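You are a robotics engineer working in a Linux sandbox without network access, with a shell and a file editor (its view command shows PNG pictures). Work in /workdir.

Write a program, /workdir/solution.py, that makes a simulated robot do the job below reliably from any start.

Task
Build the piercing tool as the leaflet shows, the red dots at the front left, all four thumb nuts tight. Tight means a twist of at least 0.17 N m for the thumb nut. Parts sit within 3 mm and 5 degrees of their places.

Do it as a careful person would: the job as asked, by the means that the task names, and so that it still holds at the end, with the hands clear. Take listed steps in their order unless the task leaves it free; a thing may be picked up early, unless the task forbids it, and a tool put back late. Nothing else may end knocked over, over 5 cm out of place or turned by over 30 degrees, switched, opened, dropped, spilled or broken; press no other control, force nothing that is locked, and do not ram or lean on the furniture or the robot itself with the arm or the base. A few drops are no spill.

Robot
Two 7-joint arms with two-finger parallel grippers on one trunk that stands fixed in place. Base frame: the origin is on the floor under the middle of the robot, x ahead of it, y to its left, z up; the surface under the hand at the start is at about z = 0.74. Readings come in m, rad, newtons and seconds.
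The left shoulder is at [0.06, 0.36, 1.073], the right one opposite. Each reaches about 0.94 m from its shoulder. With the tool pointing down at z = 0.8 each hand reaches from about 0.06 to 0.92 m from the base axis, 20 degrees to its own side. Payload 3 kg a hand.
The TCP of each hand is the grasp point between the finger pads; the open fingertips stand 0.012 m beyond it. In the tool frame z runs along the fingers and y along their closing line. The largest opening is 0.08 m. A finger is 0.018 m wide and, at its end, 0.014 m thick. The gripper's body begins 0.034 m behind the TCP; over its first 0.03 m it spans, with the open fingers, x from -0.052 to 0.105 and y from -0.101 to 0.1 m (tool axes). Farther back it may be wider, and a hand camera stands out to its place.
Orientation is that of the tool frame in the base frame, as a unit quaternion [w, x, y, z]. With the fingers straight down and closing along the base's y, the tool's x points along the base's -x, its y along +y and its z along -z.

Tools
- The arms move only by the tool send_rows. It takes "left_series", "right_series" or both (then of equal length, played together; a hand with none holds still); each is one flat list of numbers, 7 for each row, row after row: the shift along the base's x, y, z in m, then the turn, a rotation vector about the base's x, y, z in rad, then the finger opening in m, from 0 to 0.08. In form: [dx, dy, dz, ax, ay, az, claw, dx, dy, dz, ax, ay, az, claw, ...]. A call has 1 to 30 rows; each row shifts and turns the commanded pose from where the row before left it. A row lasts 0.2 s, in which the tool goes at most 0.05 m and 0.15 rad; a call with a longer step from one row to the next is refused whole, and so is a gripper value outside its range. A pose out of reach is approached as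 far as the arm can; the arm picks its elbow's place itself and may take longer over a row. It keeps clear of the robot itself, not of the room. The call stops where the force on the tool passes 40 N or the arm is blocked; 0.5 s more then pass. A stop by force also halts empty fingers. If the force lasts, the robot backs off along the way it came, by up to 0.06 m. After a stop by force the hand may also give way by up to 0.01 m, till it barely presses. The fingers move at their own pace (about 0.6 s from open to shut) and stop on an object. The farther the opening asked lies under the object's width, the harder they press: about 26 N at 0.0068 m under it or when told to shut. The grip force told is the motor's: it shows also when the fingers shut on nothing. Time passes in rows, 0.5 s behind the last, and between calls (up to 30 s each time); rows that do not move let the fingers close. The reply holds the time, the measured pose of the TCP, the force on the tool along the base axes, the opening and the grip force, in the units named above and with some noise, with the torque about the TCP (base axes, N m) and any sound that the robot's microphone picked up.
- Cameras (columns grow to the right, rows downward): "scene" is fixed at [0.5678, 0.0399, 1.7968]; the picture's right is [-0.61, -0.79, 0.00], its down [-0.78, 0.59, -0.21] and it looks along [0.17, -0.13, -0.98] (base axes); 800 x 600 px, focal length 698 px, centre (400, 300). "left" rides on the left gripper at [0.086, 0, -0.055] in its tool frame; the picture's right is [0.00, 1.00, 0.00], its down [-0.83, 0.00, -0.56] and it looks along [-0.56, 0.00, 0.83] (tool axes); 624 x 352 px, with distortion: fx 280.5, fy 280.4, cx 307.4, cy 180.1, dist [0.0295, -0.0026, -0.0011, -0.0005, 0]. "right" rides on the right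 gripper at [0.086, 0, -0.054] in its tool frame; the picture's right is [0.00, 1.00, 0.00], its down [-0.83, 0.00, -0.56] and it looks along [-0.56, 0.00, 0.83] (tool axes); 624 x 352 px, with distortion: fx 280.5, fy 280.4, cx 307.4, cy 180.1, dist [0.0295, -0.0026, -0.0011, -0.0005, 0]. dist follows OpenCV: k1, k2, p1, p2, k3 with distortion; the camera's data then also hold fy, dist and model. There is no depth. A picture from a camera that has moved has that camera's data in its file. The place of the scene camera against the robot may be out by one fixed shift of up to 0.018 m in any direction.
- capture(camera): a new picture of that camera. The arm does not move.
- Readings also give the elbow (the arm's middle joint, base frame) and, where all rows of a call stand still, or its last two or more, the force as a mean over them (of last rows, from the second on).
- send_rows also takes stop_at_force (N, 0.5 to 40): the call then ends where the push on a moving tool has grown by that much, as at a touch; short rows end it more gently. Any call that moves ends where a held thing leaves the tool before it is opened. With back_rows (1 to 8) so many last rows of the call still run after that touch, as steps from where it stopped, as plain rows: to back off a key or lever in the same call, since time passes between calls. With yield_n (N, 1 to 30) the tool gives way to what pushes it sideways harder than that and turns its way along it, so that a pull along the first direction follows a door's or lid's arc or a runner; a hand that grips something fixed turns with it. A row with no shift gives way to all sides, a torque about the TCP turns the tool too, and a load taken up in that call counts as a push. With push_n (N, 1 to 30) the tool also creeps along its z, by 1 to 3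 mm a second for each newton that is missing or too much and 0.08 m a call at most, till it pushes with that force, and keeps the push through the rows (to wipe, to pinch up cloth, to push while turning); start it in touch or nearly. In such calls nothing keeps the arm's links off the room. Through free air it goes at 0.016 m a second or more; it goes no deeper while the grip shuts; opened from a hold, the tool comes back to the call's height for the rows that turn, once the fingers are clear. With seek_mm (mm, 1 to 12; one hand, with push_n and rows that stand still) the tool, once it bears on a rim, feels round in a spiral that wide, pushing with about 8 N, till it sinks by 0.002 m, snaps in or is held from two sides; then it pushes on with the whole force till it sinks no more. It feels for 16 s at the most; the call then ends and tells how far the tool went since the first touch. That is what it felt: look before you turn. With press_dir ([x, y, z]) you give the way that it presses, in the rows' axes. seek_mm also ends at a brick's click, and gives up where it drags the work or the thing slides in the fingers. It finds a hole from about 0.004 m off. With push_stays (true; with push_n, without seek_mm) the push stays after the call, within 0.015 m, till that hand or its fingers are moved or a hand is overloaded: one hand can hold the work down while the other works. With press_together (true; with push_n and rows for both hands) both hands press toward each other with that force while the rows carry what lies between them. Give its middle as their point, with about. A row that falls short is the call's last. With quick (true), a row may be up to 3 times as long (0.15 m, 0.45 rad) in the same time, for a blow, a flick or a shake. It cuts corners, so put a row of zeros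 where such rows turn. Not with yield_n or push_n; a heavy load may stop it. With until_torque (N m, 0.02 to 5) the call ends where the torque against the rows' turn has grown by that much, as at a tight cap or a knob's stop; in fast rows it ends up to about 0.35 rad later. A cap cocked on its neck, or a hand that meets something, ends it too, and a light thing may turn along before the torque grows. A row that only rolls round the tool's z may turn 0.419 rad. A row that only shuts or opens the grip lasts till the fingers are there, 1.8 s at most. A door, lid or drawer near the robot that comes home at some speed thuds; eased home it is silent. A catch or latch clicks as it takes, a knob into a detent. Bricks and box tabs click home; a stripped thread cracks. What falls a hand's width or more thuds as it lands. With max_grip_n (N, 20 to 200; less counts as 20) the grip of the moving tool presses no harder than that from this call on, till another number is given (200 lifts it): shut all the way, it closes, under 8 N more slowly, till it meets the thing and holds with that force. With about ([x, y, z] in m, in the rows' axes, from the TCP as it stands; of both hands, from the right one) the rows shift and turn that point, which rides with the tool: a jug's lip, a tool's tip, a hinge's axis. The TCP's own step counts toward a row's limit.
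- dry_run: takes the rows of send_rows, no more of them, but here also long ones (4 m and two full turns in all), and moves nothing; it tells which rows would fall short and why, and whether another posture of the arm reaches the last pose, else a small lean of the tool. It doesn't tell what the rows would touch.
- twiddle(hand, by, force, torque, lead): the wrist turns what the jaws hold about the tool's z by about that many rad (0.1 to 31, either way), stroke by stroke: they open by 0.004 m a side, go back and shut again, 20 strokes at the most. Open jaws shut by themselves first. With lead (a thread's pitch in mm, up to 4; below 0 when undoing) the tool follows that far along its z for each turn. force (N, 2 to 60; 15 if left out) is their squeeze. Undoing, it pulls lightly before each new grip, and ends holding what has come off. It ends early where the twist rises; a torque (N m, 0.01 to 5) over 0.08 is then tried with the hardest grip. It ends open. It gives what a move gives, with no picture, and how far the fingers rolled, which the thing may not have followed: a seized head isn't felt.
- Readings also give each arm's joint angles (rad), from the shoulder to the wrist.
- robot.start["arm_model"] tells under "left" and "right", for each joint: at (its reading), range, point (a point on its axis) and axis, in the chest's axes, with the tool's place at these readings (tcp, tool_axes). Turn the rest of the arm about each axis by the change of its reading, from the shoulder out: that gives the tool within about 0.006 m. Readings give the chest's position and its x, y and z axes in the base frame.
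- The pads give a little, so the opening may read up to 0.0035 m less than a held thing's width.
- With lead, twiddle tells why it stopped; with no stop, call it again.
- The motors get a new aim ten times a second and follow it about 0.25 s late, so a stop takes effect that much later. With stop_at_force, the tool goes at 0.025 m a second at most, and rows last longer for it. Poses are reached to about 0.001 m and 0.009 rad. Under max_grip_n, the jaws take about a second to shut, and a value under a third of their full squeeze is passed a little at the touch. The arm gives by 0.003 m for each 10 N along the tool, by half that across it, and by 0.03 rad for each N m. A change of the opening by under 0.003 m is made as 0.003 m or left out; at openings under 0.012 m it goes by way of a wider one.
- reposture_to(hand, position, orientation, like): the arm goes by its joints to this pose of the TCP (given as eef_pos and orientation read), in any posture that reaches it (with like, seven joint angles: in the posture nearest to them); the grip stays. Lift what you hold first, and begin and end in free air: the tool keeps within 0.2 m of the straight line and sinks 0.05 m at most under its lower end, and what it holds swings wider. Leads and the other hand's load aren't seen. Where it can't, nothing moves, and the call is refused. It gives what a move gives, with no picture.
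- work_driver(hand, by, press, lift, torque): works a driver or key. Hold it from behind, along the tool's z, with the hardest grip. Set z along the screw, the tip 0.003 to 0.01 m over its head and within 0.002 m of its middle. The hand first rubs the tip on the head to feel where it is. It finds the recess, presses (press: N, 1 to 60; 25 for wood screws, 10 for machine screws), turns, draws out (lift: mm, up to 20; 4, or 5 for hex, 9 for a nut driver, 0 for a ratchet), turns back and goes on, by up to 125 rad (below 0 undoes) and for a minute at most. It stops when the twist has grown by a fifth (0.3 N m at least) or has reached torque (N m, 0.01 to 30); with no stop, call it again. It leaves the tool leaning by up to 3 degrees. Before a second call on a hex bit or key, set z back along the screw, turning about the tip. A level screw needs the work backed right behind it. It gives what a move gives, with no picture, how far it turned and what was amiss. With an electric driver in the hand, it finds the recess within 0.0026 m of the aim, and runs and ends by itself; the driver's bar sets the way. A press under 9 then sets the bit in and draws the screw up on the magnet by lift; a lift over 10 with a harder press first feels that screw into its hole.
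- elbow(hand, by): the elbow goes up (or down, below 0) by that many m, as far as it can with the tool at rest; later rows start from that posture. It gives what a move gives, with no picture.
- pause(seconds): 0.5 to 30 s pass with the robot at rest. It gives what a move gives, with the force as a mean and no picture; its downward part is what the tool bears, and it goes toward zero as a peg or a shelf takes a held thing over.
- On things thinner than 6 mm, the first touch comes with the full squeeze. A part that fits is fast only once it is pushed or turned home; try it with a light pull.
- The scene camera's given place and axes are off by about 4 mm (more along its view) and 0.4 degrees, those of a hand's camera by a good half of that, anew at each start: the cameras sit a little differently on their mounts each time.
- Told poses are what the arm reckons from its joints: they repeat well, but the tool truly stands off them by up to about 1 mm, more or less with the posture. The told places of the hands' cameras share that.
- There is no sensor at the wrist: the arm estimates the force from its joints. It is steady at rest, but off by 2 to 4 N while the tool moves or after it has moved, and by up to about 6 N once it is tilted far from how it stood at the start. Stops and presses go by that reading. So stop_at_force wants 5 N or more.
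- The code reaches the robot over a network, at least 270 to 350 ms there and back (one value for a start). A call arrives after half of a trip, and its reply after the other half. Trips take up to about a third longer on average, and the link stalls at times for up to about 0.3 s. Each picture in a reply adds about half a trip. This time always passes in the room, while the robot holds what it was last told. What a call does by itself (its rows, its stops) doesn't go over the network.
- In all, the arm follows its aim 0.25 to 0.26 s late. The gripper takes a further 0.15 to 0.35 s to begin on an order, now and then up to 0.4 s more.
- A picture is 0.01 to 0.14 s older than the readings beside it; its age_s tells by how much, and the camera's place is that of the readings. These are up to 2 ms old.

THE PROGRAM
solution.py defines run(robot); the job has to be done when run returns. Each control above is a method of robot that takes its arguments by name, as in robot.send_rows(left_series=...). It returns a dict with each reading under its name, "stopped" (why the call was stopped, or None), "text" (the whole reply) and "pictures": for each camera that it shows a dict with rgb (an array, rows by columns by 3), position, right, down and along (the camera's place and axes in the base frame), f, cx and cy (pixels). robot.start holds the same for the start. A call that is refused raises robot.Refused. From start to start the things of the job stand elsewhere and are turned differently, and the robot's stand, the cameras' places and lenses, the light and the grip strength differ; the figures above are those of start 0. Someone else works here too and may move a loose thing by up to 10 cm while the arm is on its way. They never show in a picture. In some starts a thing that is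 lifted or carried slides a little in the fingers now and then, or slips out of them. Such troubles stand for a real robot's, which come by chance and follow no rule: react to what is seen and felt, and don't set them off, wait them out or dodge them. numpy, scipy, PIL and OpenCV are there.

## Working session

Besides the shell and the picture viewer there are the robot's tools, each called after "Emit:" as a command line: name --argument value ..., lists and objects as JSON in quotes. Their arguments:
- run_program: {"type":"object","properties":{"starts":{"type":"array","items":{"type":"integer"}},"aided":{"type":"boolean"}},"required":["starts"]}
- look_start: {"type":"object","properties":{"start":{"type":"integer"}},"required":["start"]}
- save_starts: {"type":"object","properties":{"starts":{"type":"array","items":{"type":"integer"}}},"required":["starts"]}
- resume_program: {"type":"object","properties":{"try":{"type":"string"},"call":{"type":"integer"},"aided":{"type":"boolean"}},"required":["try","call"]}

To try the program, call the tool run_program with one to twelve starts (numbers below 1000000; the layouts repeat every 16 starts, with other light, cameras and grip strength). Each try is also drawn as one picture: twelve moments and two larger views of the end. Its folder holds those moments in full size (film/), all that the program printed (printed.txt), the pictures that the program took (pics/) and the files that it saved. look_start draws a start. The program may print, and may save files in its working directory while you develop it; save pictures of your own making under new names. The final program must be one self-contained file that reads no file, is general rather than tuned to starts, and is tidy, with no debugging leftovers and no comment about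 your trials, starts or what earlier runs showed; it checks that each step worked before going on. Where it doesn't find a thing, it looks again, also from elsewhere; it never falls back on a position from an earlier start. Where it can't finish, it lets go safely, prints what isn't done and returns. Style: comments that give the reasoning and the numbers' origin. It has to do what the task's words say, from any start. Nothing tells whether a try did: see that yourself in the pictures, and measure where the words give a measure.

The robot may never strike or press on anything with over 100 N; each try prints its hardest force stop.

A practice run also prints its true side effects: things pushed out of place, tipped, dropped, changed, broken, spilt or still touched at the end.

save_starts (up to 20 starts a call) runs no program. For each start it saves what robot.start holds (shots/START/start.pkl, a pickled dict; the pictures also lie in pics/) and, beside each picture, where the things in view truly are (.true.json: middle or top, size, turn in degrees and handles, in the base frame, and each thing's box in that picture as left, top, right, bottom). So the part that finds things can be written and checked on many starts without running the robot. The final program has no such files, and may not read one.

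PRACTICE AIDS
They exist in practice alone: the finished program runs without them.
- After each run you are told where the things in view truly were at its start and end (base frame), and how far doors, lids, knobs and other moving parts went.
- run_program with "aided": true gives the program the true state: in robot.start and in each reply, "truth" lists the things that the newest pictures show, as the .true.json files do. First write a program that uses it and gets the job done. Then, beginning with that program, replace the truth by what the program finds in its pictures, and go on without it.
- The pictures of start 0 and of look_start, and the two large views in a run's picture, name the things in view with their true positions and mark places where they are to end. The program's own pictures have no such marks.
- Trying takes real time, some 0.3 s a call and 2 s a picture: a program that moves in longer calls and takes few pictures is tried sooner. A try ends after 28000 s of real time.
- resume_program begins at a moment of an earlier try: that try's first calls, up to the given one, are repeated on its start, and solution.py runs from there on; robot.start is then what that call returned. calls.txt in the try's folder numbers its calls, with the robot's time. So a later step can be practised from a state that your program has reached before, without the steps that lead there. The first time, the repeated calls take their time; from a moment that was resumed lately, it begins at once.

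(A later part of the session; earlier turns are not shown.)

Emit:
run_program --starts '[80,81,82,83,84,85,86,87,89,92,93,95]' --aided true

```text
start 80: the program ran to its end; ended at 1753 s after 893 calls; force stops 1, the hardest at 40 N; side effects: none; picture: runs/048_start80/film.png
truly, at the start (base frame, m): bolster middle [0.793, -0.109, 0.796], turned -82.0 degrees; die plate middle [0.901, -0.27, 0.747], turned -92.0 degrees; small die button middle [0.678, 0.186, 0.751], turned -86.0 degrees; small punch middle [0.881, 0.172, 0.773], turned -118.0 degrees; medium die button middle [0.754, 0.067, 0.751], turned -124.0 degrees; medium punch middle [0.857, 0.128, 0.773], turned -118.0 degrees; large die button middle [0.782, 0.107, 0.751], turned -69.0 degrees; large punch middle [0.904, 0.216, 0.773], turned -118.0 degrees; spacer middle [0.608, -0.054, 0.746], turned -90.0 degrees; spacer middle [0.679, 0.127, 0.746], turned -55.0 degrees; stripper plate middle [0.75, -0.371, 0.745], turned -88.0 degrees; die spring middle [0.624, 0.12, 0.77], turned -118.0 degrees; die spring middle [0.719, 0.175, 0.77], turned -81.0 degrees; punch holder middle [0.767, -0.509, 0.761], turned -16.0 degrees; backing plate middle [0.654, -0.356, 0.75], turned -126.0 degrees; thumb nut middle [0.703, -0.031, 0.747], turned -60.0 degrees
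truly, at the end (base frame, m): bolster middle [0.697, -0.049, 0.796], turned -90.0 degrees; die plate middle [0.697, -0.049, 0.772], turned -90.0 degrees; small die button middle [0.698, -0.026, 0.787], turned 33.0 degrees; small punch middle [0.881, 0.172, 0.773], turned -118.0 degrees; medium die button middle [0.79, 0.162, 0.751], turned -105.0 degrees; medium punch middle [0.857, 0.128, 0.773], turned -118.0 degrees; large die button middle [0.782, 0.107, 0.751], turned -69.0 degrees; large punch middle [0.904, 0.216, 0.773], turned -118.0 degrees; spacer middle [0.605, -0.111, 0.746], turned -89.0 degrees; spacer middle [0.679, 0.127, 0.746], turned -55.0 degrees; stripper plate middle [0.75, -0.371, 0.745], turned -88.0 degrees; die spring middle [0.624, 0.12, 0.77], turned -118.0 degrees; die spring middle [0.719, 0.175, 0.77], turned -81.0 degrees; punch holder middle [0.767, -0.509, 0.761], turned -16.0 degrees; backing plate middle [0.654, -0.356, 0.75], turned -126.0 degrees; thumb nut middle [0.6, 0.01, 0.747], turned -10.0 degrees
setback: the thumb nut does not show where it should be
in place: die plate
setback: what was held has slipped out
setback: what was held has slipped out
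setback: the small die button does not show on its seat
setback: the small die button does not show where it should be
setback: the small die button does not show on its seat
STOP 719 stopped in row 12 (left hand): the force on the tool passed its limit at 40 N (the readings are from after the
setback: the fingers met something on the way to the small die button
setback: the fingers met something on the way to the small die button
setback: the small die button does not show on its seat
eight attempts have failed; not done: small die button, medium die button, large die button, left spacer, right spacer, stripper plate, lower left thumb nut, lower right thumb nut, left die spring, right die spring, punch holder, small punch, medium punch, large punch, backing plate, upper left thumb nut, upper right thumb nut

start 81: the program ran to its end; ended at 2085 s after 924 calls; force stops 0; side effects: none; picture: runs/048_start81/film.png
truly, at the start (base frame, m): bolster middle [0.769, -0.139, 0.796], turned -98.0 degrees; die plate middle [0.914, -0.234, 0.747], turned -79.0 degrees; small die button middle [0.799, 0.204, 0.751], turned -110.0 degrees; small punch middle [0.897, 0.12, 0.773], turned -71.0 degrees; medium die button middle [0.779, 0.028, 0.751], turned -67.0 degrees; medium punch middle [0.913, 0.073, 0.773], turned -71.0 degrees; large die button middle [0.795, 0.143, 0.751], turned -108.0 degrees; large punch middle [0.88, 0.167, 0.773], turned -71.0 degrees; spacer middle [0.636, 0.066, 0.746], turned -78.0 degrees; spacer middle [0.695, 0.069, 0.746], turned -72.0 degrees; stripper plate middle [0.788, -0.355, 0.745], turned -76.0 degrees; die spring middle [0.656, 0.237, 0.77], turned -64.0 degrees; die spring middle [0.73, 0.219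, 0.77], turned -105.0 degrees; punch holder middle [0.719, -0.5, 0.761], turned -17.0 degrees; backing plate middle [0.641, -0.363, 0.75], turned -75.0 degrees; thumb nut middle [0.594, -0.089, 0.747], turned -96.0 degrees
truly, at the end (base frame, m): bolster middle [0.703, -0.027, 0.796], turned -87.0 degrees; die plate middle [0.703, -0.027, 0.772], turned -87.0 degrees; small punch middle [0.702, -0.001, 0.823], turned 18.0 degrees; medium punch middle [0.703, -0.026, 0.823], turned 13.0 degrees; large punch middle [0.704, -0.052, 0.823], turned -23.0 degrees; spacer middle [0.706, -0.079, 0.785], turned -19.0 degrees; stripper plate middle [0.703, -0.027, 0.796], turned -87.0 degrees; die spring middle [0.708, -0.125, 0.795], turned 132.0 degrees; die spring middle [0.699, 0.072, 0.795], turned -115.0 degrees; punch holder middle [0.703, -0.027, 0.847], turned -87.0 degrees; backing plate middle [0.703, -0.027, 0.85], turned -87.0 degrees; thumb nut middle [0.701, 0.025, 0.867], turned -2.0 degrees; thumb nut middle [0.701, 0.025, 0.808], turned 15.0 degrees; thumb nut middle [0.706, -0.079, 0.867], turned -26.0 degrees; thumb nut middle [0.706, -0.079, 0.808], turned -59.0 degrees
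setback: the medium die button does not show where it should be
in place: die plate
in place: small die button
in place: medium die button
setback: what was held has slipped out
in place: large die button
in place: left spacer
in place: right spacer
in place: stripper plate
in place: lower left thumb nut
in place: lower right thumb nut
in place: left die spring
in place: right die spring
in place: punch holder
in place: small punch
in place: medium punch
in place: large punch
in place: backing plate
in place: upper left thumb nut
in place: upper right thumb nut

start 82: the program ran to its end; ended at 1898 s after 825 calls; force stops 0; side effects: none; picture: runs/048_start82/film.png
truly, at the start (base frame, m): bolster middle [0.817, -0.107, 0.796], turned -118.0 degrees; die plate middle [0.928, -0.324, 0.747], turned -108.0 degrees; small die button middle [0.761, 0.147, 0.751], turned -97.0 degrees; small punch middle [0.841, 0.18, 0.773], turned -97.0 degrees; medium die button middle [0.76, 0.068, 0.751], turned -56.0 degrees; medium punch middle [0.835, 0.131, 0.773], turned -97.0 degrees; large die button middle [0.821, 0.045, 0.751], turned -79.0 degrees; large punch middle [0.848, 0.23, 0.773], turned -97.0 degrees; spacer middle [0.687, 0.046, 0.746], turned -63.0 degrees; spacer middle [0.664, 0.111, 0.746], turned -79.0 degrees; stripper plate middle [0.824, -0.322, 0.745], turned -111.0 degrees; die spring middle [0.674, 0.184, 0.77], turned -75.0 degrees; die spring middle [0.771, 0.243, 0.77], turned -88.0 degrees; punch holder middle [0.766, -0.498, 0.761], turned 12.0 degrees; backing plate middle [0.693, -0.358, 0.75], turned -81.0 degrees; thumb nut middle [0.637, -0.012, 0.747], turned -121.0 degrees
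truly, at the end (base frame, m): bolster middle [0.712, -0.019, 0.796], turned -86.0 degrees; die plate middle [0.712, -0.019, 0.772], turned -86.0 degrees; small punch middle [0.71, 0.006, 0.823], turned -29.0 degrees; medium punch middle [0.712, -0.017, 0.823], turned -26.0 degrees; large die button middle [0.714, -0.044, 0.776], turned -48.0 degrees; large punch middle [0.714, -0.044, 0.823], turned -77.0 degrees; spacer middle [0.716, -0.071, 0.785], turned 51.0 degrees; stripper plate middle [0.712, -0.019, 0.796], turned -85.0 degrees; die spring middle [0.704, 0.08, 0.795], turned -85.0 degrees; die spring middle [0.72, -0.117, 0.795], turned 113.0 degrees; punch holder middle [0.712, -0.019, 0.847], turned -86.0 degrees; backing plate middle [0.712, -0.019, 0.85], turned -86.0 degrees; thumb nut middle [0.716, -0.071, 0.867], turned 8.0 degrees; thumb nut middle [0.708, 0.033, 0.808], turned -20.0 degrees; thumb nut middle [0.716, -0.071, 0.808], turned -15.0 degrees; thumb nut middle [0.708, 0.032, 0.867], turned 0.0 degrees
in place: die plate
in place: small die button
in place: medium die button
in place: large die button
in place: left spacer
in place: right spacer
in place: stripper plate
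in place: lower left thumb nut
in place: lower right thumb nut
in place: left die spring
in place: right die spring
in place: punch holder
in place: small punch
in place: medium punch
in place: large punch
in place: backing plate
in place: upper left thumb nut
in place: upper right thumb nut

start 83: the program ran to its end; ended at 2192 s after 969 calls; force stops 0; side effects: none; picture: runs/048_start83/film.png
truly, at the start (base frame, m): bolster middle [0.786, -0.113, 0.796], turned -78.0 degrees; die plate middle [0.868, -0.35, 0.747], turned -73.0 degrees; small die button middle [0.803, 0.178, 0.751], turned -92.0 degrees; small punch middle [0.854, 0.165, 0.773], turned -87.0 degrees; medium die button middle [0.67, 0.033, 0.751], turned -70.0 degrees; medium punch middle [0.857, 0.116, 0.773], turned -87.0 degrees; large die button middle [0.764, 0.133, 0.751], turned -64.0 degrees; large punch middle [0.852, 0.215, 0.773], turned -87.0 degrees; spacer middle [0.698, 0.083, 0.746], turned -119.0 degrees; spacer middle [0.635, 0.099, 0.746], turned -98.0 degrees; stripper plate middle [0.715, -0.336, 0.745], turned -99.0 degrees; die spring middle [0.717, 0.246, 0.77], turned -94.0 degrees; die spring middle [0.782, 0.257, 0.77], turned -78.0 degrees; punch holder middle [0.695, -0.457, 0.761], turned 4.0 degrees; backing plate middle [0.603, -0.332, 0.75], turned -94.0 degrees; thumb nut middle [0.647, -0.021, 0.747], turned -64.0 degrees
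truly, at the end (base frame, m): bolster middle [0.691, -0.051, 0.796], turned -87.0 degrees; die plate middle [0.691, -0.051, 0.772], turned -87.0 degrees; small punch middle [0.69, -0.025, 0.823], turned 22.0 degrees; medium punch middle [0.691, -0.049, 0.823], turned -14.0 degrees; large punch middle [0.692, -0.076, 0.823], turned -46.0 degrees; spacer middle [0.694, -0.103, 0.785], turned 10.0 degrees; stripper plate middle [0.691, -0.051, 0.796], turned -87.0 degrees; die spring middle [0.685, 0.047, 0.795], turned -111.0 degrees; die spring middle [0.696, -0.149, 0.795], turned 110.0 degrees; punch holder middle [0.691, -0.051, 0.847], turned -87.0 degrees; backing plate middle [0.691, -0.051, 0.85], turned -87.0 degrees; thumb nut middle [0.689, 0.001, 0.808], turned 51.0 degrees; thumb nut middle [0.694, -0.103, 0.808], turned 13.0 degrees; thumb nut middle [0.694, -0.103, 0.867], turned 51.0 degrees; thumb nut middle [0.689, 0.001, 0.867], turned -2.0 degrees
setback: what was held has slipped out
in place: die plate
in place: small die button
setback: what was held has slipped out
setback: what was held has slipped out
in place: medium die button
in place: large die button
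in place: left spacer
in place: right spacer
in place: stripper plate
in place: lower left thumb nut
in place: lower right thumb nut
in place: left die spring
in place: right die spring
in place: punch holder
in place: small punch
in place: medium punch
in place: large punch
in place: backing plate
in place: upper left thumb nut
in place: upper right thumb nut

start 84: the program ran to its end; ended at 2514 s after 1211 calls; force stops 0; side effects: none; picture: runs/048_start84/film.png
truly, at the start (base frame, m): bolster middle [0.752, -0.096, 0.796], turned -93.0 degrees; die plate middle [0.865, -0.298, 0.747], turned -74.0 degrees; small die button middle [0.66, 0.178, 0.751], turned -114.0 degrees; small punch middle [0.851, 0.026, 0.773], turned -84.0 degrees; medium die button middle [0.78, 0.077, 0.751], turned -112.0 degrees; medium punch middle [0.856, -0.024, 0.773], turned -84.0 degrees; large die button middle [0.849, 0.153, 0.751], turned -101.0 degrees; large punch middle [0.845, 0.076, 0.773], turned -84.0 degrees; spacer middle [0.583, -0.036, 0.746], turned -125.0 degrees; spacer middle [0.608, 0.103, 0.746], turned -89.0 degrees; stripper plate middle [0.782, -0.32, 0.745], turned -98.0 degrees; die spring middle [0.615, 0.17, 0.77], turned -78.0 degrees; die spring middle [0.731, 0.186, 0.77], turned -67.0 degrees; punch holder middle [0.823, -0.51, 0.761], turned 28.0 degrees; backing plate middle [0.686, -0.342, 0.75], turned -105.0 degrees; thumb nut middle [0.668, 0.031, 0.747], turned -123.0 degrees
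truly, at the end (base frame, m): bolster middle [0.673, -0.051, 0.796], turned -87.0 degrees; die plate middle [0.673, -0.052, 0.772], turned -87.0 degrees; small die button middle [0.672, -0.025, 0.776], turned -179.0 degrees; small punch middle [0.822, 0.039, 0.774], turned -84.0 degrees; medium die button middle [0.673, -0.049, 0.776], turned -79.0 degrees; medium punch middle [0.826, -0.012, 0.773], turned -86.0 degrees; large die button middle [0.674, -0.077, 0.776], turned 140.0 degrees; large punch middle [0.82, 0.088, 0.773], turned -87.0 degrees; spacer middle [0.67, 0.0, 0.785], turned -171.0 degrees; spacer middle [0.59, 0.091, 0.746], turned 123.0 degrees; stripper plate middle [0.75, -0.411, 0.745], turned -98.0 degrees; die spring middle [0.615, 0.17, 0.77], turned -78.0 degrees; die spring middle [0.731, 0.186, 0.77], turned -67.0 degrees; punch holder middle [0.823, -0.51, 0.761], turned 28.0 degrees; backing plate middle [0.686, -0.342, 0.75], turned -105.0 degrees; thumb nut middle [0.59, 0.029, 0.747], turned -143.0 degrees
in place: die plate
in place: small die button
setback: the medium die button does not show where it should be
in place: medium die button
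in place: large die button
setback: the left spacer does not show on its seat
setback: the left spacer does not go onto its seat
setback: the left spacer does not go onto its seat
setback: the left spacer does not go onto its seat
setback: the left spacer does not go onto its seat
setback: the left spacer does not go onto its seat
setback: the left spacer does not go onto its seat
setback: the left spacer does not go onto its seat
eight attempts have failed; not done: left spacer, right spacer, stripper plate, lower left thumb nut, lower right thumb nut, left die spring, right die spring, punch holder, small punch, medium punch, large punch, backing plate, upper left thumb nut, upper right thumb nut

start 85: the program ran to its end; ended at 3085 s after 1381 calls; force stops 0; side effects: none; picture: runs/048_start85/film.png
truly, at the start (base frame, m): bolster middle [0.766, -0.135, 0.796], turned -104.0 degrees; die plate middle [0.901, -0.229, 0.747], turned -110.0 degrees; small die button middle [0.815, 0.198, 0.751], turned -90.0 degrees; small punch middle [0.879, 0.109, 0.773], turned -86.0 degrees; medium die button middle [0.816, 0.088, 0.751], turned -80.0 degrees; medium punch middle [0.883, 0.059, 0.773], turned -86.0 degrees; large die button middle [0.791, 0.03, 0.751], turned -57.0 degrees; large punch middle [0.876, 0.159, 0.773], turned -86.0 degrees; spacer middle [0.748, 0.092, 0.746], turned -101.0 degrees; spacer middle [0.584, 0.05, 0.746], turned -55.0 degrees; stripper plate middle [0.766, -0.374, 0.745], turned -121.0 degrees; die spring middle [0.691, 0.173, 0.77], turned -113.0 degrees; die spring middle [0.785, 0.25, 0.77], turned -63.0 degrees; punch holder middle [0.726, -0.511, 0.761], turned 15.0 degrees; backing plate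 middle [0.626, -0.361, 0.75], turned -109.0 degrees; thumb nut middle [0.667, -0.008, 0.747], turned -77.0 degrees
truly, at the end (base frame, m): bolster middle [0.703, -0.027, 0.796], turned -87.0 degrees; die plate middle [0.703, -0.027, 0.772], turned -87.0 degrees; small punch middle [0.701, -0.001, 0.823], turned -77.0 degrees; medium punch middle [0.702, -0.025, 0.823], turned 0.0 degrees; large die button middle [0.704, -0.052, 0.776], turned -86.0 degrees; large punch middle [0.704, -0.052, 0.823], turned -9.0 degrees; spacer middle [0.705, -0.079, 0.785], turned 58.0 degrees; stripper plate middle [0.702, -0.027, 0.796], turned -87.0 degrees; die spring middle [0.696, 0.07, 0.795], turned -128.0 degrees; die spring middle [0.707, -0.125, 0.795], turned 127.0 degrees; punch holder middle [0.703, -0.027, 0.847], turned -87.0 degrees; backing plate middle [0.702, -0.027, 0.85], turned -87.0 degrees; thumb nut middle [0.7, 0.025, 0.808], turned 26.0 degrees; thumb nut middle [0.705, -0.079, 0.808], turned -16.0 degrees; thumb nut middle [0.7, 0.025, 0.867], turned -6.0 degrees; thumb nut middle [0.705, -0.079, 0.867], turned 6.0 degrees
setback: what was held has slipped out
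setback: what was held has slipped out
in place: die plate
in place: small die button
in place: medium die button
in place: large die button
in place: left spacer
in place: right spacer
in place: stripper plate
in place: lower left thumb nut
in place: lower right thumb nut
in place: left die spring
in place: right die spring
in place: punch holder
setback: what was held has slipped out
setback: the small punch does not go onto its seat
setback: the small punch does not show where it should be
setback: the small punch does not show where it should be
setback: the small punch does not show where it should be
setback: the small punch does not show where it should be
in place: small punch
in place: medium punch
in place: large punch
in place: backing plate
in place: upper left thumb nut
in place: upper right thumb nut

start 86: the program ran to its end; ended at 1265 s after 658 calls; force stops 0; side effects: none; picture: runs/048_start86/film.png
truly, at the start (base frame, m): bolster middle [0.773, -0.11, 0.796], turned -73.0 degrees; die plate middle [0.93, -0.307, 0.747], turned -87.0 degrees; small die button middle [0.753, 0.143, 0.751], turned -58.0 degrees; small punch middle [0.911, 0.161, 0.773], turned -127.0 degrees; medium die button middle [0.803, 0.048, 0.751], turned -101.0 degrees; medium punch middle [0.881, 0.121, 0.773], turned -127.0 degrees; large die button middle [0.648, 0.003, 0.751], turned -87.0 degrees; large punch middle [0.941, 0.201, 0.773], turned -127.0 degrees; spacer middle [0.804, 0.11, 0.746], turned -88.0 degrees; spacer middle [0.697, 0.073, 0.746], turned -91.0 degrees; stripper plate middle [0.816, -0.345, 0.745], turned -82.0 degrees; die spring middle [0.598, 0.227, 0.77], turned -76.0 degrees; die spring middle [0.741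, 0.232, 0.77], turned -110.0 degrees; punch holder middle [0.751, -0.479, 0.761], turned 2.0 degrees; backing plate middle [0.713, -0.339, 0.75], turned -87.0 degrees; thumb nut middle [0.614, -0.041, 0.747], turned -74.0 degrees
truly, at the end (base frame, m): bolster middle [0.691, -0.051, 0.796], turned -87.0 degrees; die plate middle [0.839, -0.313, 0.747], turned -81.0 degrees; small die button middle [0.753, 0.143, 0.751], turned -58.0 degrees; small punch middle [0.876, 0.17, 0.773], turned -127.0 degrees; medium die button middle [0.803, 0.048, 0.751], turned -101.0 degrees; medium punch middle [0.841, 0.135, 0.773], turned -136.0 degrees; large die button middle [0.6, 0.02, 0.751], turned -97.0 degrees; large punch middle [0.913, 0.205, 0.773], turned -137.0 degrees; spacer middle [0.79, 0.19, 0.746], turned -108.0 degrees; spacer middle [0.67, 0.129, 0.746], turned -101.0 degrees; stripper plate middle [0.63, -0.341, 0.745], turned -82.0 degrees; die spring middle [0.598, 0.227, 0.77], turned -76.0 degrees; die spring middle [0.741, 0.232, 0.77], turned -110.0 degrees; punch holder middle [0.769, -0.501, 0.761], turned 2.0 degrees; backing plate middle [0.789, -0.337, 0.75], turned -92.0 degrees; thumb nut middle [0.614, -0.041, 0.747], turned -74.0 degrees
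setback: the fingers met something on the way to the die plate
setback: no hand can get at the die plate
setback: no hand can get at the die plate
setback: no hand can get at the die plate
setback: no hand can get at the die plate
setback: no hand can get at the die plate
setback: no hand can get at the die plate
setback: no hand can get at the die plate
eight attempts have failed; not done: die plate, small die button, medium die button, large die button, left spacer, right spacer, stripper plate, lower left thumb nut, lower right thumb nut, left die spring, right die spring, punch holder, small punch, medium punch, large punch, backing plate, upper left thumb nut, upper right thumb nut

start 87: the program ran to its end; ended at 2354 s after 1065 calls; force stops 0; side effects: none; picture: runs/048_start87/film.png
truly, at the start (base frame, m): bolster middle [0.797, -0.103, 0.796], turned -61.0 degrees; die plate middle [0.868, -0.315, 0.747], turned -84.0 degrees; small die button middle [0.672, 0.067, 0.751], turned -92.0 degrees; small punch middle [0.868, 0.134, 0.773], turned -96.0 degrees; medium die button middle [0.744, 0.095, 0.751], turned -89.0 degrees; medium punch middle [0.863, 0.085, 0.773], turned -96.0 degrees; large die button middle [0.771, 0.136, 0.751], turned -56.0 degrees; large punch middle [0.873, 0.184, 0.773], turned -96.0 degrees; spacer middle [0.735, 0.048, 0.746], turned -110.0 degrees; spacer middle [0.665, 0.158, 0.746], turned -89.0 degrees; stripper plate middle [0.763, -0.317, 0.745], turned -110.0 degrees; die spring middle [0.653, 0.107, 0.77], turned -93.0 degrees; die spring middle [0.8, 0.252, 0.77], turned -95.0 degrees; punch holder middle [0.821, -0.483, 0.761], turned -18.0 degrees; backing plate middle [0.639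, -0.307, 0.75], turned -87.0 degrees; thumb nut middle [0.622, -0.025, 0.747], turned -62.0 degrees
truly, at the end (base frame, m): bolster middle [0.695, -0.049, 0.796], turned -88.0 degrees; die plate middle [0.695, -0.049, 0.772], turned -88.0 degrees; small punch middle [0.693, -0.024, 0.823], turned -6.0 degrees; medium punch middle [0.694, -0.048, 0.823], turned -17.0 degrees; large punch middle [0.695, -0.074, 0.823], turned -37.0 degrees; spacer middle [0.696, -0.102, 0.785], turned -43.0 degrees; stripper plate middle [0.695, -0.049, 0.796], turned -88.0 degrees; die spring middle [0.69, 0.049, 0.795], turned -94.0 degrees; die spring middle [0.698, -0.148, 0.795], turned 140.0 degrees; punch holder middle [0.695, -0.049, 0.847], turned -88.0 degrees; backing plate middle [0.694, -0.05, 0.85], turned -88.0 degrees; thumb nut middle [0.693, 0.003, 0.867], turned 69.0 degrees; thumb nut middle [0.696, -0.101, 0.867], turned 69.0 degrees; thumb nut middle [0.693, 0.003, 0.808], turned -37.0 degrees; thumb nut middle [0.696, -0.101, 0.808], turned 0.0 degrees
setback: what was held has slipped out
in place: die plate
in place: small die button
in place: medium die button
in place: large die button
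in place: left spacer
setback: what was held has slipped out
in place: right spacer
in place: stripper plate
in place: lower left thumb nut
in place: lower right thumb nut
in place: left die spring
setback: what was held has slipped out
in place: right die spring
in place: punch holder
in place: small punch
in place: medium punch
in place: large punch
setback: what was held has slipped out
in place: backing plate
in place: upper left thumb nut
in place: upper right thumb nut

start 89: the program ran to its end; ended at 2199 s after 975 calls; force stops 2, the hardest at 40 N; side effects: none; picture: runs/048_start89/film.png
truly, at the start (base frame, m): bolster middle [0.823, -0.123, 0.796], turned -83.0 degrees; die plate middle [0.923, -0.346, 0.747], turned -82.0 degrees; small die button middle [0.776, 0.069, 0.751], turned -101.0 degrees; small punch middle [0.898, 0.128, 0.773], turned -73.0 degrees; medium die button middle [0.702, 0.016, 0.751], turned -99.0 degrees; medium punch middle [0.912, 0.081, 0.773], turned -73.0 degrees; large die button middle [0.82, 0.151, 0.751], turned -66.0 degrees; large punch middle [0.883, 0.176, 0.773], turned -73.0 degrees; spacer middle [0.624, 0.012, 0.746], turned -57.0 degrees; spacer middle [0.741, 0.131, 0.746], turned -56.0 degrees; stripper plate middle [0.854, -0.338, 0.745], turned -87.0 degrees; die spring middle [0.709, 0.257, 0.77], turned -119.0 degrees; die spring middle [0.647, 0.223, 0.77], turned -64.0 degrees; punch holder middle [0.793, -0.51, 0.761], turned 24.0 degrees; backing plate middle [0.666, -0.351, 0.75], turned -111.0 degrees; thumb nut middle [0.621, -0.144, 0.747], turned -99.0 degrees
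truly, at the end (base frame, m): bolster middle [0.693, -0.05, 0.796], turned -87.0 degrees; die plate middle [0.693, -0.05, 0.772], turned -87.0 degrees; small punch middle [0.691, -0.024, 0.823], turned 37.0 degrees; medium punch middle [0.693, -0.048, 0.823], turned 0.0 degrees; large punch middle [0.694, -0.075, 0.823], turned -16.0 degrees; spacer middle [0.696, -0.102, 0.785], turned 71.0 degrees; stripper plate middle [0.693, -0.05, 0.796], turned -87.0 degrees; die spring middle [0.699, -0.148, 0.795], turned 72.0 degrees; die spring middle [0.687, 0.049, 0.795], turned -73.0 degrees; punch holder middle [0.693, -0.05, 0.847], turned -87.0 degrees; backing plate middle [0.693, -0.05, 0.85], turned -87.0 degrees; thumb nut middle [0.696, -0.102, 0.808], turned -5.0 degrees; thumb nut middle [0.69, 0.002, 0.808], turned 49.0 degrees; thumb nut middle [0.69, 0.002, 0.867], turned -35.0 degrees; thumb nut middle [0.696, -0.102, 0.867], turned 116.0 degrees
STOP 182 stopped in row 9 (left hand): the force on the tool passed its limit at 40 N (the readings are from after the 
STOP 242 stopped in row 2 (right hand): the force on the tool passed its limit at 40 N (the readings are from after the
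setback: the stripper plate does not show where it should be
in place: die plate
in place: small die button
in place: medium die button
in place: large die button
in place: left spacer
in place: right spacer
setback: what was held has slipped out
in place: stripper plate
in place: lower left thumb nut
in place: lower right thumb nut
in place: left die spring
in place: right die spring
in place: punch holder
in place: small punch
in place: medium punch
in place: large punch
in place: backing plate
in place: upper left thumb nut
in place: upper right thumb nut

start 92: the program ran to its end; ended at 2237 s after 1016 calls; force stops 1, the hardest at 40 N; side effects: none; picture: runs/048_start92/film.png
truly, at the start (base frame, m): bolster middle [0.822, -0.121, 0.796], turned -95.0 degrees; die plate middle [0.891, -0.338, 0.747], turned -60.0 degrees; small die button middle [0.745, 0.057, 0.751], turned -80.0 degrees; small punch middle [0.927, 0.137, 0.773], turned -100.0 degrees; medium die button middle [0.651, 0.07, 0.751], turned -79.0 degrees; medium punch middle [0.918, 0.088, 0.773], turned -100.0 degrees; large die button middle [0.767, 0.125, 0.751], turned -56.0 degrees; large punch middle [0.936, 0.186, 0.773], turned -100.0 degrees; spacer middle [0.798, 0.071, 0.746], turned -92.0 degrees; spacer middle [0.618, 0.033, 0.746], turned -109.0 degrees; stripper plate middle [0.775, -0.335, 0.745], turned -92.0 degrees; die spring middle [0.631, 0.224, 0.77], turned -71.0 degrees; die spring middle [0.71, 0.188, 0.77], turned -94.0 degrees; punch holder middle [0.797, -0.466, 0.761], turned -10.0 degrees; backing plate middle [0.691, -0.308, 0.75], turned -111.0 degrees; thumb nut middle [0.614, -0.166, 0.747], turned -71.0 degrees
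truly, at the end (base frame, m): bolster middle [0.693, -0.048, 0.796], turned -88.0 degrees; die plate middle [0.693, -0.048, 0.772], turned -88.0 degrees; small punch middle [0.692, -0.022, 0.823], turned -26.0 degrees; medium punch middle [0.693, -0.046, 0.823], turned -35.0 degrees; large punch middle [0.694, -0.073, 0.823], turned -45.0 degrees; spacer middle [0.695, -0.1, 0.785], turned 68.0 degrees; stripper plate middle [0.693, -0.049, 0.796], turned -88.0 degrees; die spring middle [0.697, -0.147, 0.795], turned 129.0 degrees; die spring middle [0.688, 0.05, 0.795], turned -104.0 degrees; punch holder middle [0.693, -0.049, 0.847], turned -88.0 degrees; backing plate middle [0.693, -0.049, 0.85], turned -88.0 degrees; thumb nut middle [0.691, 0.003, 0.867], turned 6.0 degrees; thumb nut middle [0.691, 0.004, 0.808], turned 46.0 degrees; thumb nut middle [0.695, -0.101, 0.867], turned 97.0 degrees; thumb nut middle [0.695, -0.1, 0.808], turned -13.0 degrees
STOP 224 stopped in row 8 (left hand): the force on the tool passed its limit at 40 N (the readings are from after the 
in place: die plate
in place: small die button
in place: medium die button
setback: the large die button does not show where it should be
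in place: large die button
in place: left spacer
in place: right spacer
in place: stripper plate
in place: lower left thumb nut
in place: lower right thumb nut
in place: left die spring
in place: right die spring
in place: punch holder
setback: the small punch does not show where it should be
in place: small punch
in place: medium punch
in place: large punch
setback: what was held has slipped out
in place: backing plate
in place: upper left thumb nut
in place: upper right thumb nut

start 93: the program ran to its end; ended at 1841 s after 793 calls; force stops 0; side effects: none; picture: runs/048_start93/film.png
truly, at the start (base frame, m): bolster middle [0.819, -0.12, 0.796], turned -98.0 degrees; die plate middle [0.904, -0.352, 0.747], turned -60.0 degrees; small die button middle [0.668, 0.15, 0.751], turned -86.0 degrees; small punch middle [0.876, 0.114, 0.773], turned -107.0 degrees; medium die button middle [0.653, 0.038, 0.751], turned -123.0 degrees; medium punch middle [0.861, 0.067, 0.773], turned -107.0 degrees; large die button middle [0.719, 0.003, 0.751], turned -101.0 degrees; large punch middle [0.891, 0.162, 0.773], turned -107.0 degrees; spacer middle [0.769, 0.059, 0.746], turned -68.0 degrees; spacer middle [0.755, 0.109, 0.746], turned -81.0 degrees; stripper plate middle [0.764, -0.365, 0.745], turned -57.0 degrees; die spring middle [0.68, 0.214, 0.77], turned -66.0 degrees; die spring middle [0.761, 0.23, 0.77], turned -99.0 degrees; punch holder middle [0.676, -0.474, 0.761], turned 2.0 degrees; backing plate middle [0.615, -0.343, 0.75], turned -91.0 degrees; thumb nut middle [0.694, -0.038, 0.747], turned -81.0 degrees
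truly, at the end (base frame, m): bolster middle [0.701, -0.03, 0.796], turned -87.0 degrees; die plate middle [0.7, -0.03, 0.772], turned -87.0 degrees; small punch middle [0.7, -0.005, 0.823], turned -18.0 degrees; medium punch middle [0.701, -0.028, 0.823], turned -17.0 degrees; large punch middle [0.702, -0.055, 0.823], turned -37.0 degrees; spacer middle [0.703, -0.082, 0.785], turned 51.0 degrees; stripper plate middle [0.701, -0.031, 0.796], turned -88.0 degrees; die spring middle [0.695, 0.069, 0.795], turned -77.0 degrees; die spring middle [0.705, -0.128, 0.795], turned 101.0 degrees; punch holder middle [0.701, -0.03, 0.847], turned -88.0 degrees; backing plate middle [0.701, -0.03, 0.85], turned -88.0 degrees; thumb nut middle [0.698, 0.022, 0.808], turned -16.0 degrees; thumb nut middle [0.703, -0.082, 0.867], turned 22.0 degrees; thumb nut middle [0.703, -0.082, 0.808], turned 24.0 degrees; thumb nut middle [0.699, 0.022, 0.867], turned -32.0 degrees
in place: die plate
in place: small die button
in place: medium die button
in place: large die button
in place: left spacer
in place: right spacer
in place: stripper plate
in place: lower left thumb nut
in place: lower right thumb nut
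in place: left die spring
in place: right die spring
in place: punch holder
in place: small punch
in place: medium punch
in place: large punch
in place: backing plate
in place: upper left thumb nut
in place: upper right thumb nut

start 95: the program ran to its end; ended at 1802 s after 793 calls; force stops 0; side effects: none; picture: runs/048_start95/film.png
truly, at the start (base frame, m): bolster middle [0.806, -0.112, 0.796], turned -115.0 degrees; die plate middle [0.89, -0.319, 0.747], turned -121.0 degrees; small die button middle [0.768, 0.169, 0.751], turned -76.0 degrees; small punch middle [0.865, 0.146, 0.773], turned -116.0 degrees; medium die button middle [0.759, 0.055, 0.751], turned -88.0 degrees; medium punch middle [0.844, 0.101, 0.773], turned -116.0 degrees; large die button middle [0.767, 0.105, 0.751], turned -99.0 degrees; large punch middle [0.887, 0.191, 0.773], turned -116.0 degrees; spacer middle [0.681, 0.054, 0.746], turned -81.0 degrees; spacer middle [0.684, 0.143, 0.746], turned -107.0 degrees; stripper plate middle [0.741, -0.355, 0.745], turned -91.0 degrees; die spring middle [0.601, 0.14, 0.77], turned -108.0 degrees; die spring middle [0.674, 0.205, 0.77], turned -101.0 degrees; punch holder middle [0.87, -0.492, 0.761], turned 12.0 degrees; backing plate middle [0.617, -0.34, 0.75], turned -91.0 degrees; thumb nut middle [0.596, -0.07, 0.747], turned -84.0 degrees
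truly, at the end (base frame, m): bolster middle [0.691, -0.044, 0.796], turned -90.0 degrees; die plate middle [0.691, -0.044, 0.772], turned -90.0 degrees; small punch middle [0.691, -0.018, 0.823], turned -26.0 degrees; medium punch middle [0.691, -0.042, 0.823], turned -17.0 degrees; large punch middle [0.691, -0.069, 0.823], turned -47.0 degrees; spacer middle [0.691, -0.096, 0.785], turned 173.0 degrees; stripper plate middle [0.691, -0.043, 0.796], turned -90.0 degrees; die spring middle [0.691, 0.056, 0.795], turned -108.0 degrees; die spring middle [0.692, -0.142, 0.795], turned 100.0 degrees; punch holder middle [0.691, -0.044, 0.847], turned -90.0 degrees; backing plate middle [0.691, -0.044, 0.85], turned -90.0 degrees; thumb nut middle [0.691, -0.096, 0.808], turned -3.0 degrees; thumb nut middle [0.691, 0.008, 0.808], turned 44.0 degrees; thumb nut middle [0.691, 0.008, 0.867], turned -20.0 degrees; thumb nut middle [0.691, -0.096, 0.867], turned -25.0 degrees
in place: die plate
in place: small die button
in place: medium die button
in place: large die button
in place: left spacer
in place: right spacer
in place: stripper plate
in place: lower left thumb nut
in place: lower right thumb nut
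in place: left die spring
in place: right die spring
in place: punch holder
in place: small punch
in place: medium punch
in place: large punch
in place: backing plate
in place: upper left thumb nut
in place: upper right thumb nut
```

```bash
cd /workdir && ls && ls src dev runs | head -150 && wc -l src/*.py
```

```text
dev
pics
runs
shots
solution.py
src
src_bak1
start0
v
dev:
base.py
build.py
c1.py
c2.py
cal.npy
cal6.npy
cal9.npy
cov.py
cov2.py
d1.py
d2.py
d3.py
d4.py
ed.py
fits.pkl
g1.py
g2.py
g3.py
g4.py
gr1.py
h1.pkl
h1.py
h2.py
lay.py
lib.py
looks.py
mkstate.py
p1.py
p2.py
p3.py
p4.py
r1.py
s1.py
s2.py
s3.py
s4.py
s5.py
seen.py
show.py
showsurvey.py
slips.py
st1.py
t_a.py
t_b.py
t_common.py
t_drop.py
t_dry.py
t_go.py
t_hand.py
t_ins.py
t_right.py
t_slip.py
t_state.py
t_state4.py
t_survey.py
t_tq.py
tr.py
tune.py
vis.py

runs:
041_start64
041_start65
041_start66
041_start67
041_start68
041_start69
041_start70
041_start71
042_start67
043_start67
044_start66
044_start68
044_start69
044_start71
044_start72
044_start73
044_start74
044_start75
044_start76
044_start77
044_start78
044_start79
045_start74
046_start74
047_start74
048_start80
048_start81
048_start82
048_start83
048_start84
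048_start85
048_start86
048_start87
048_start89
048_start92
048_start93
048_start95

src:
00_head.py
10_geometry.py
20_shapes.py
30_vision.py
40_arm.py
50_bench.py
60_handling.py
65_righting.py
70_arranging.py
80_assembling.py
    9 src/00_head.py
   78 src/10_geometry.py
  243 src/20_shapes.py
  310 src/30_vision.py
  189 src/40_arm.py
  198 src/50_bench.py
  231 src/60_handling.py
  105 src/65_righting.py
  272 src/70_arranging.py
  246 src/80_assembling.py
 1881 total
```

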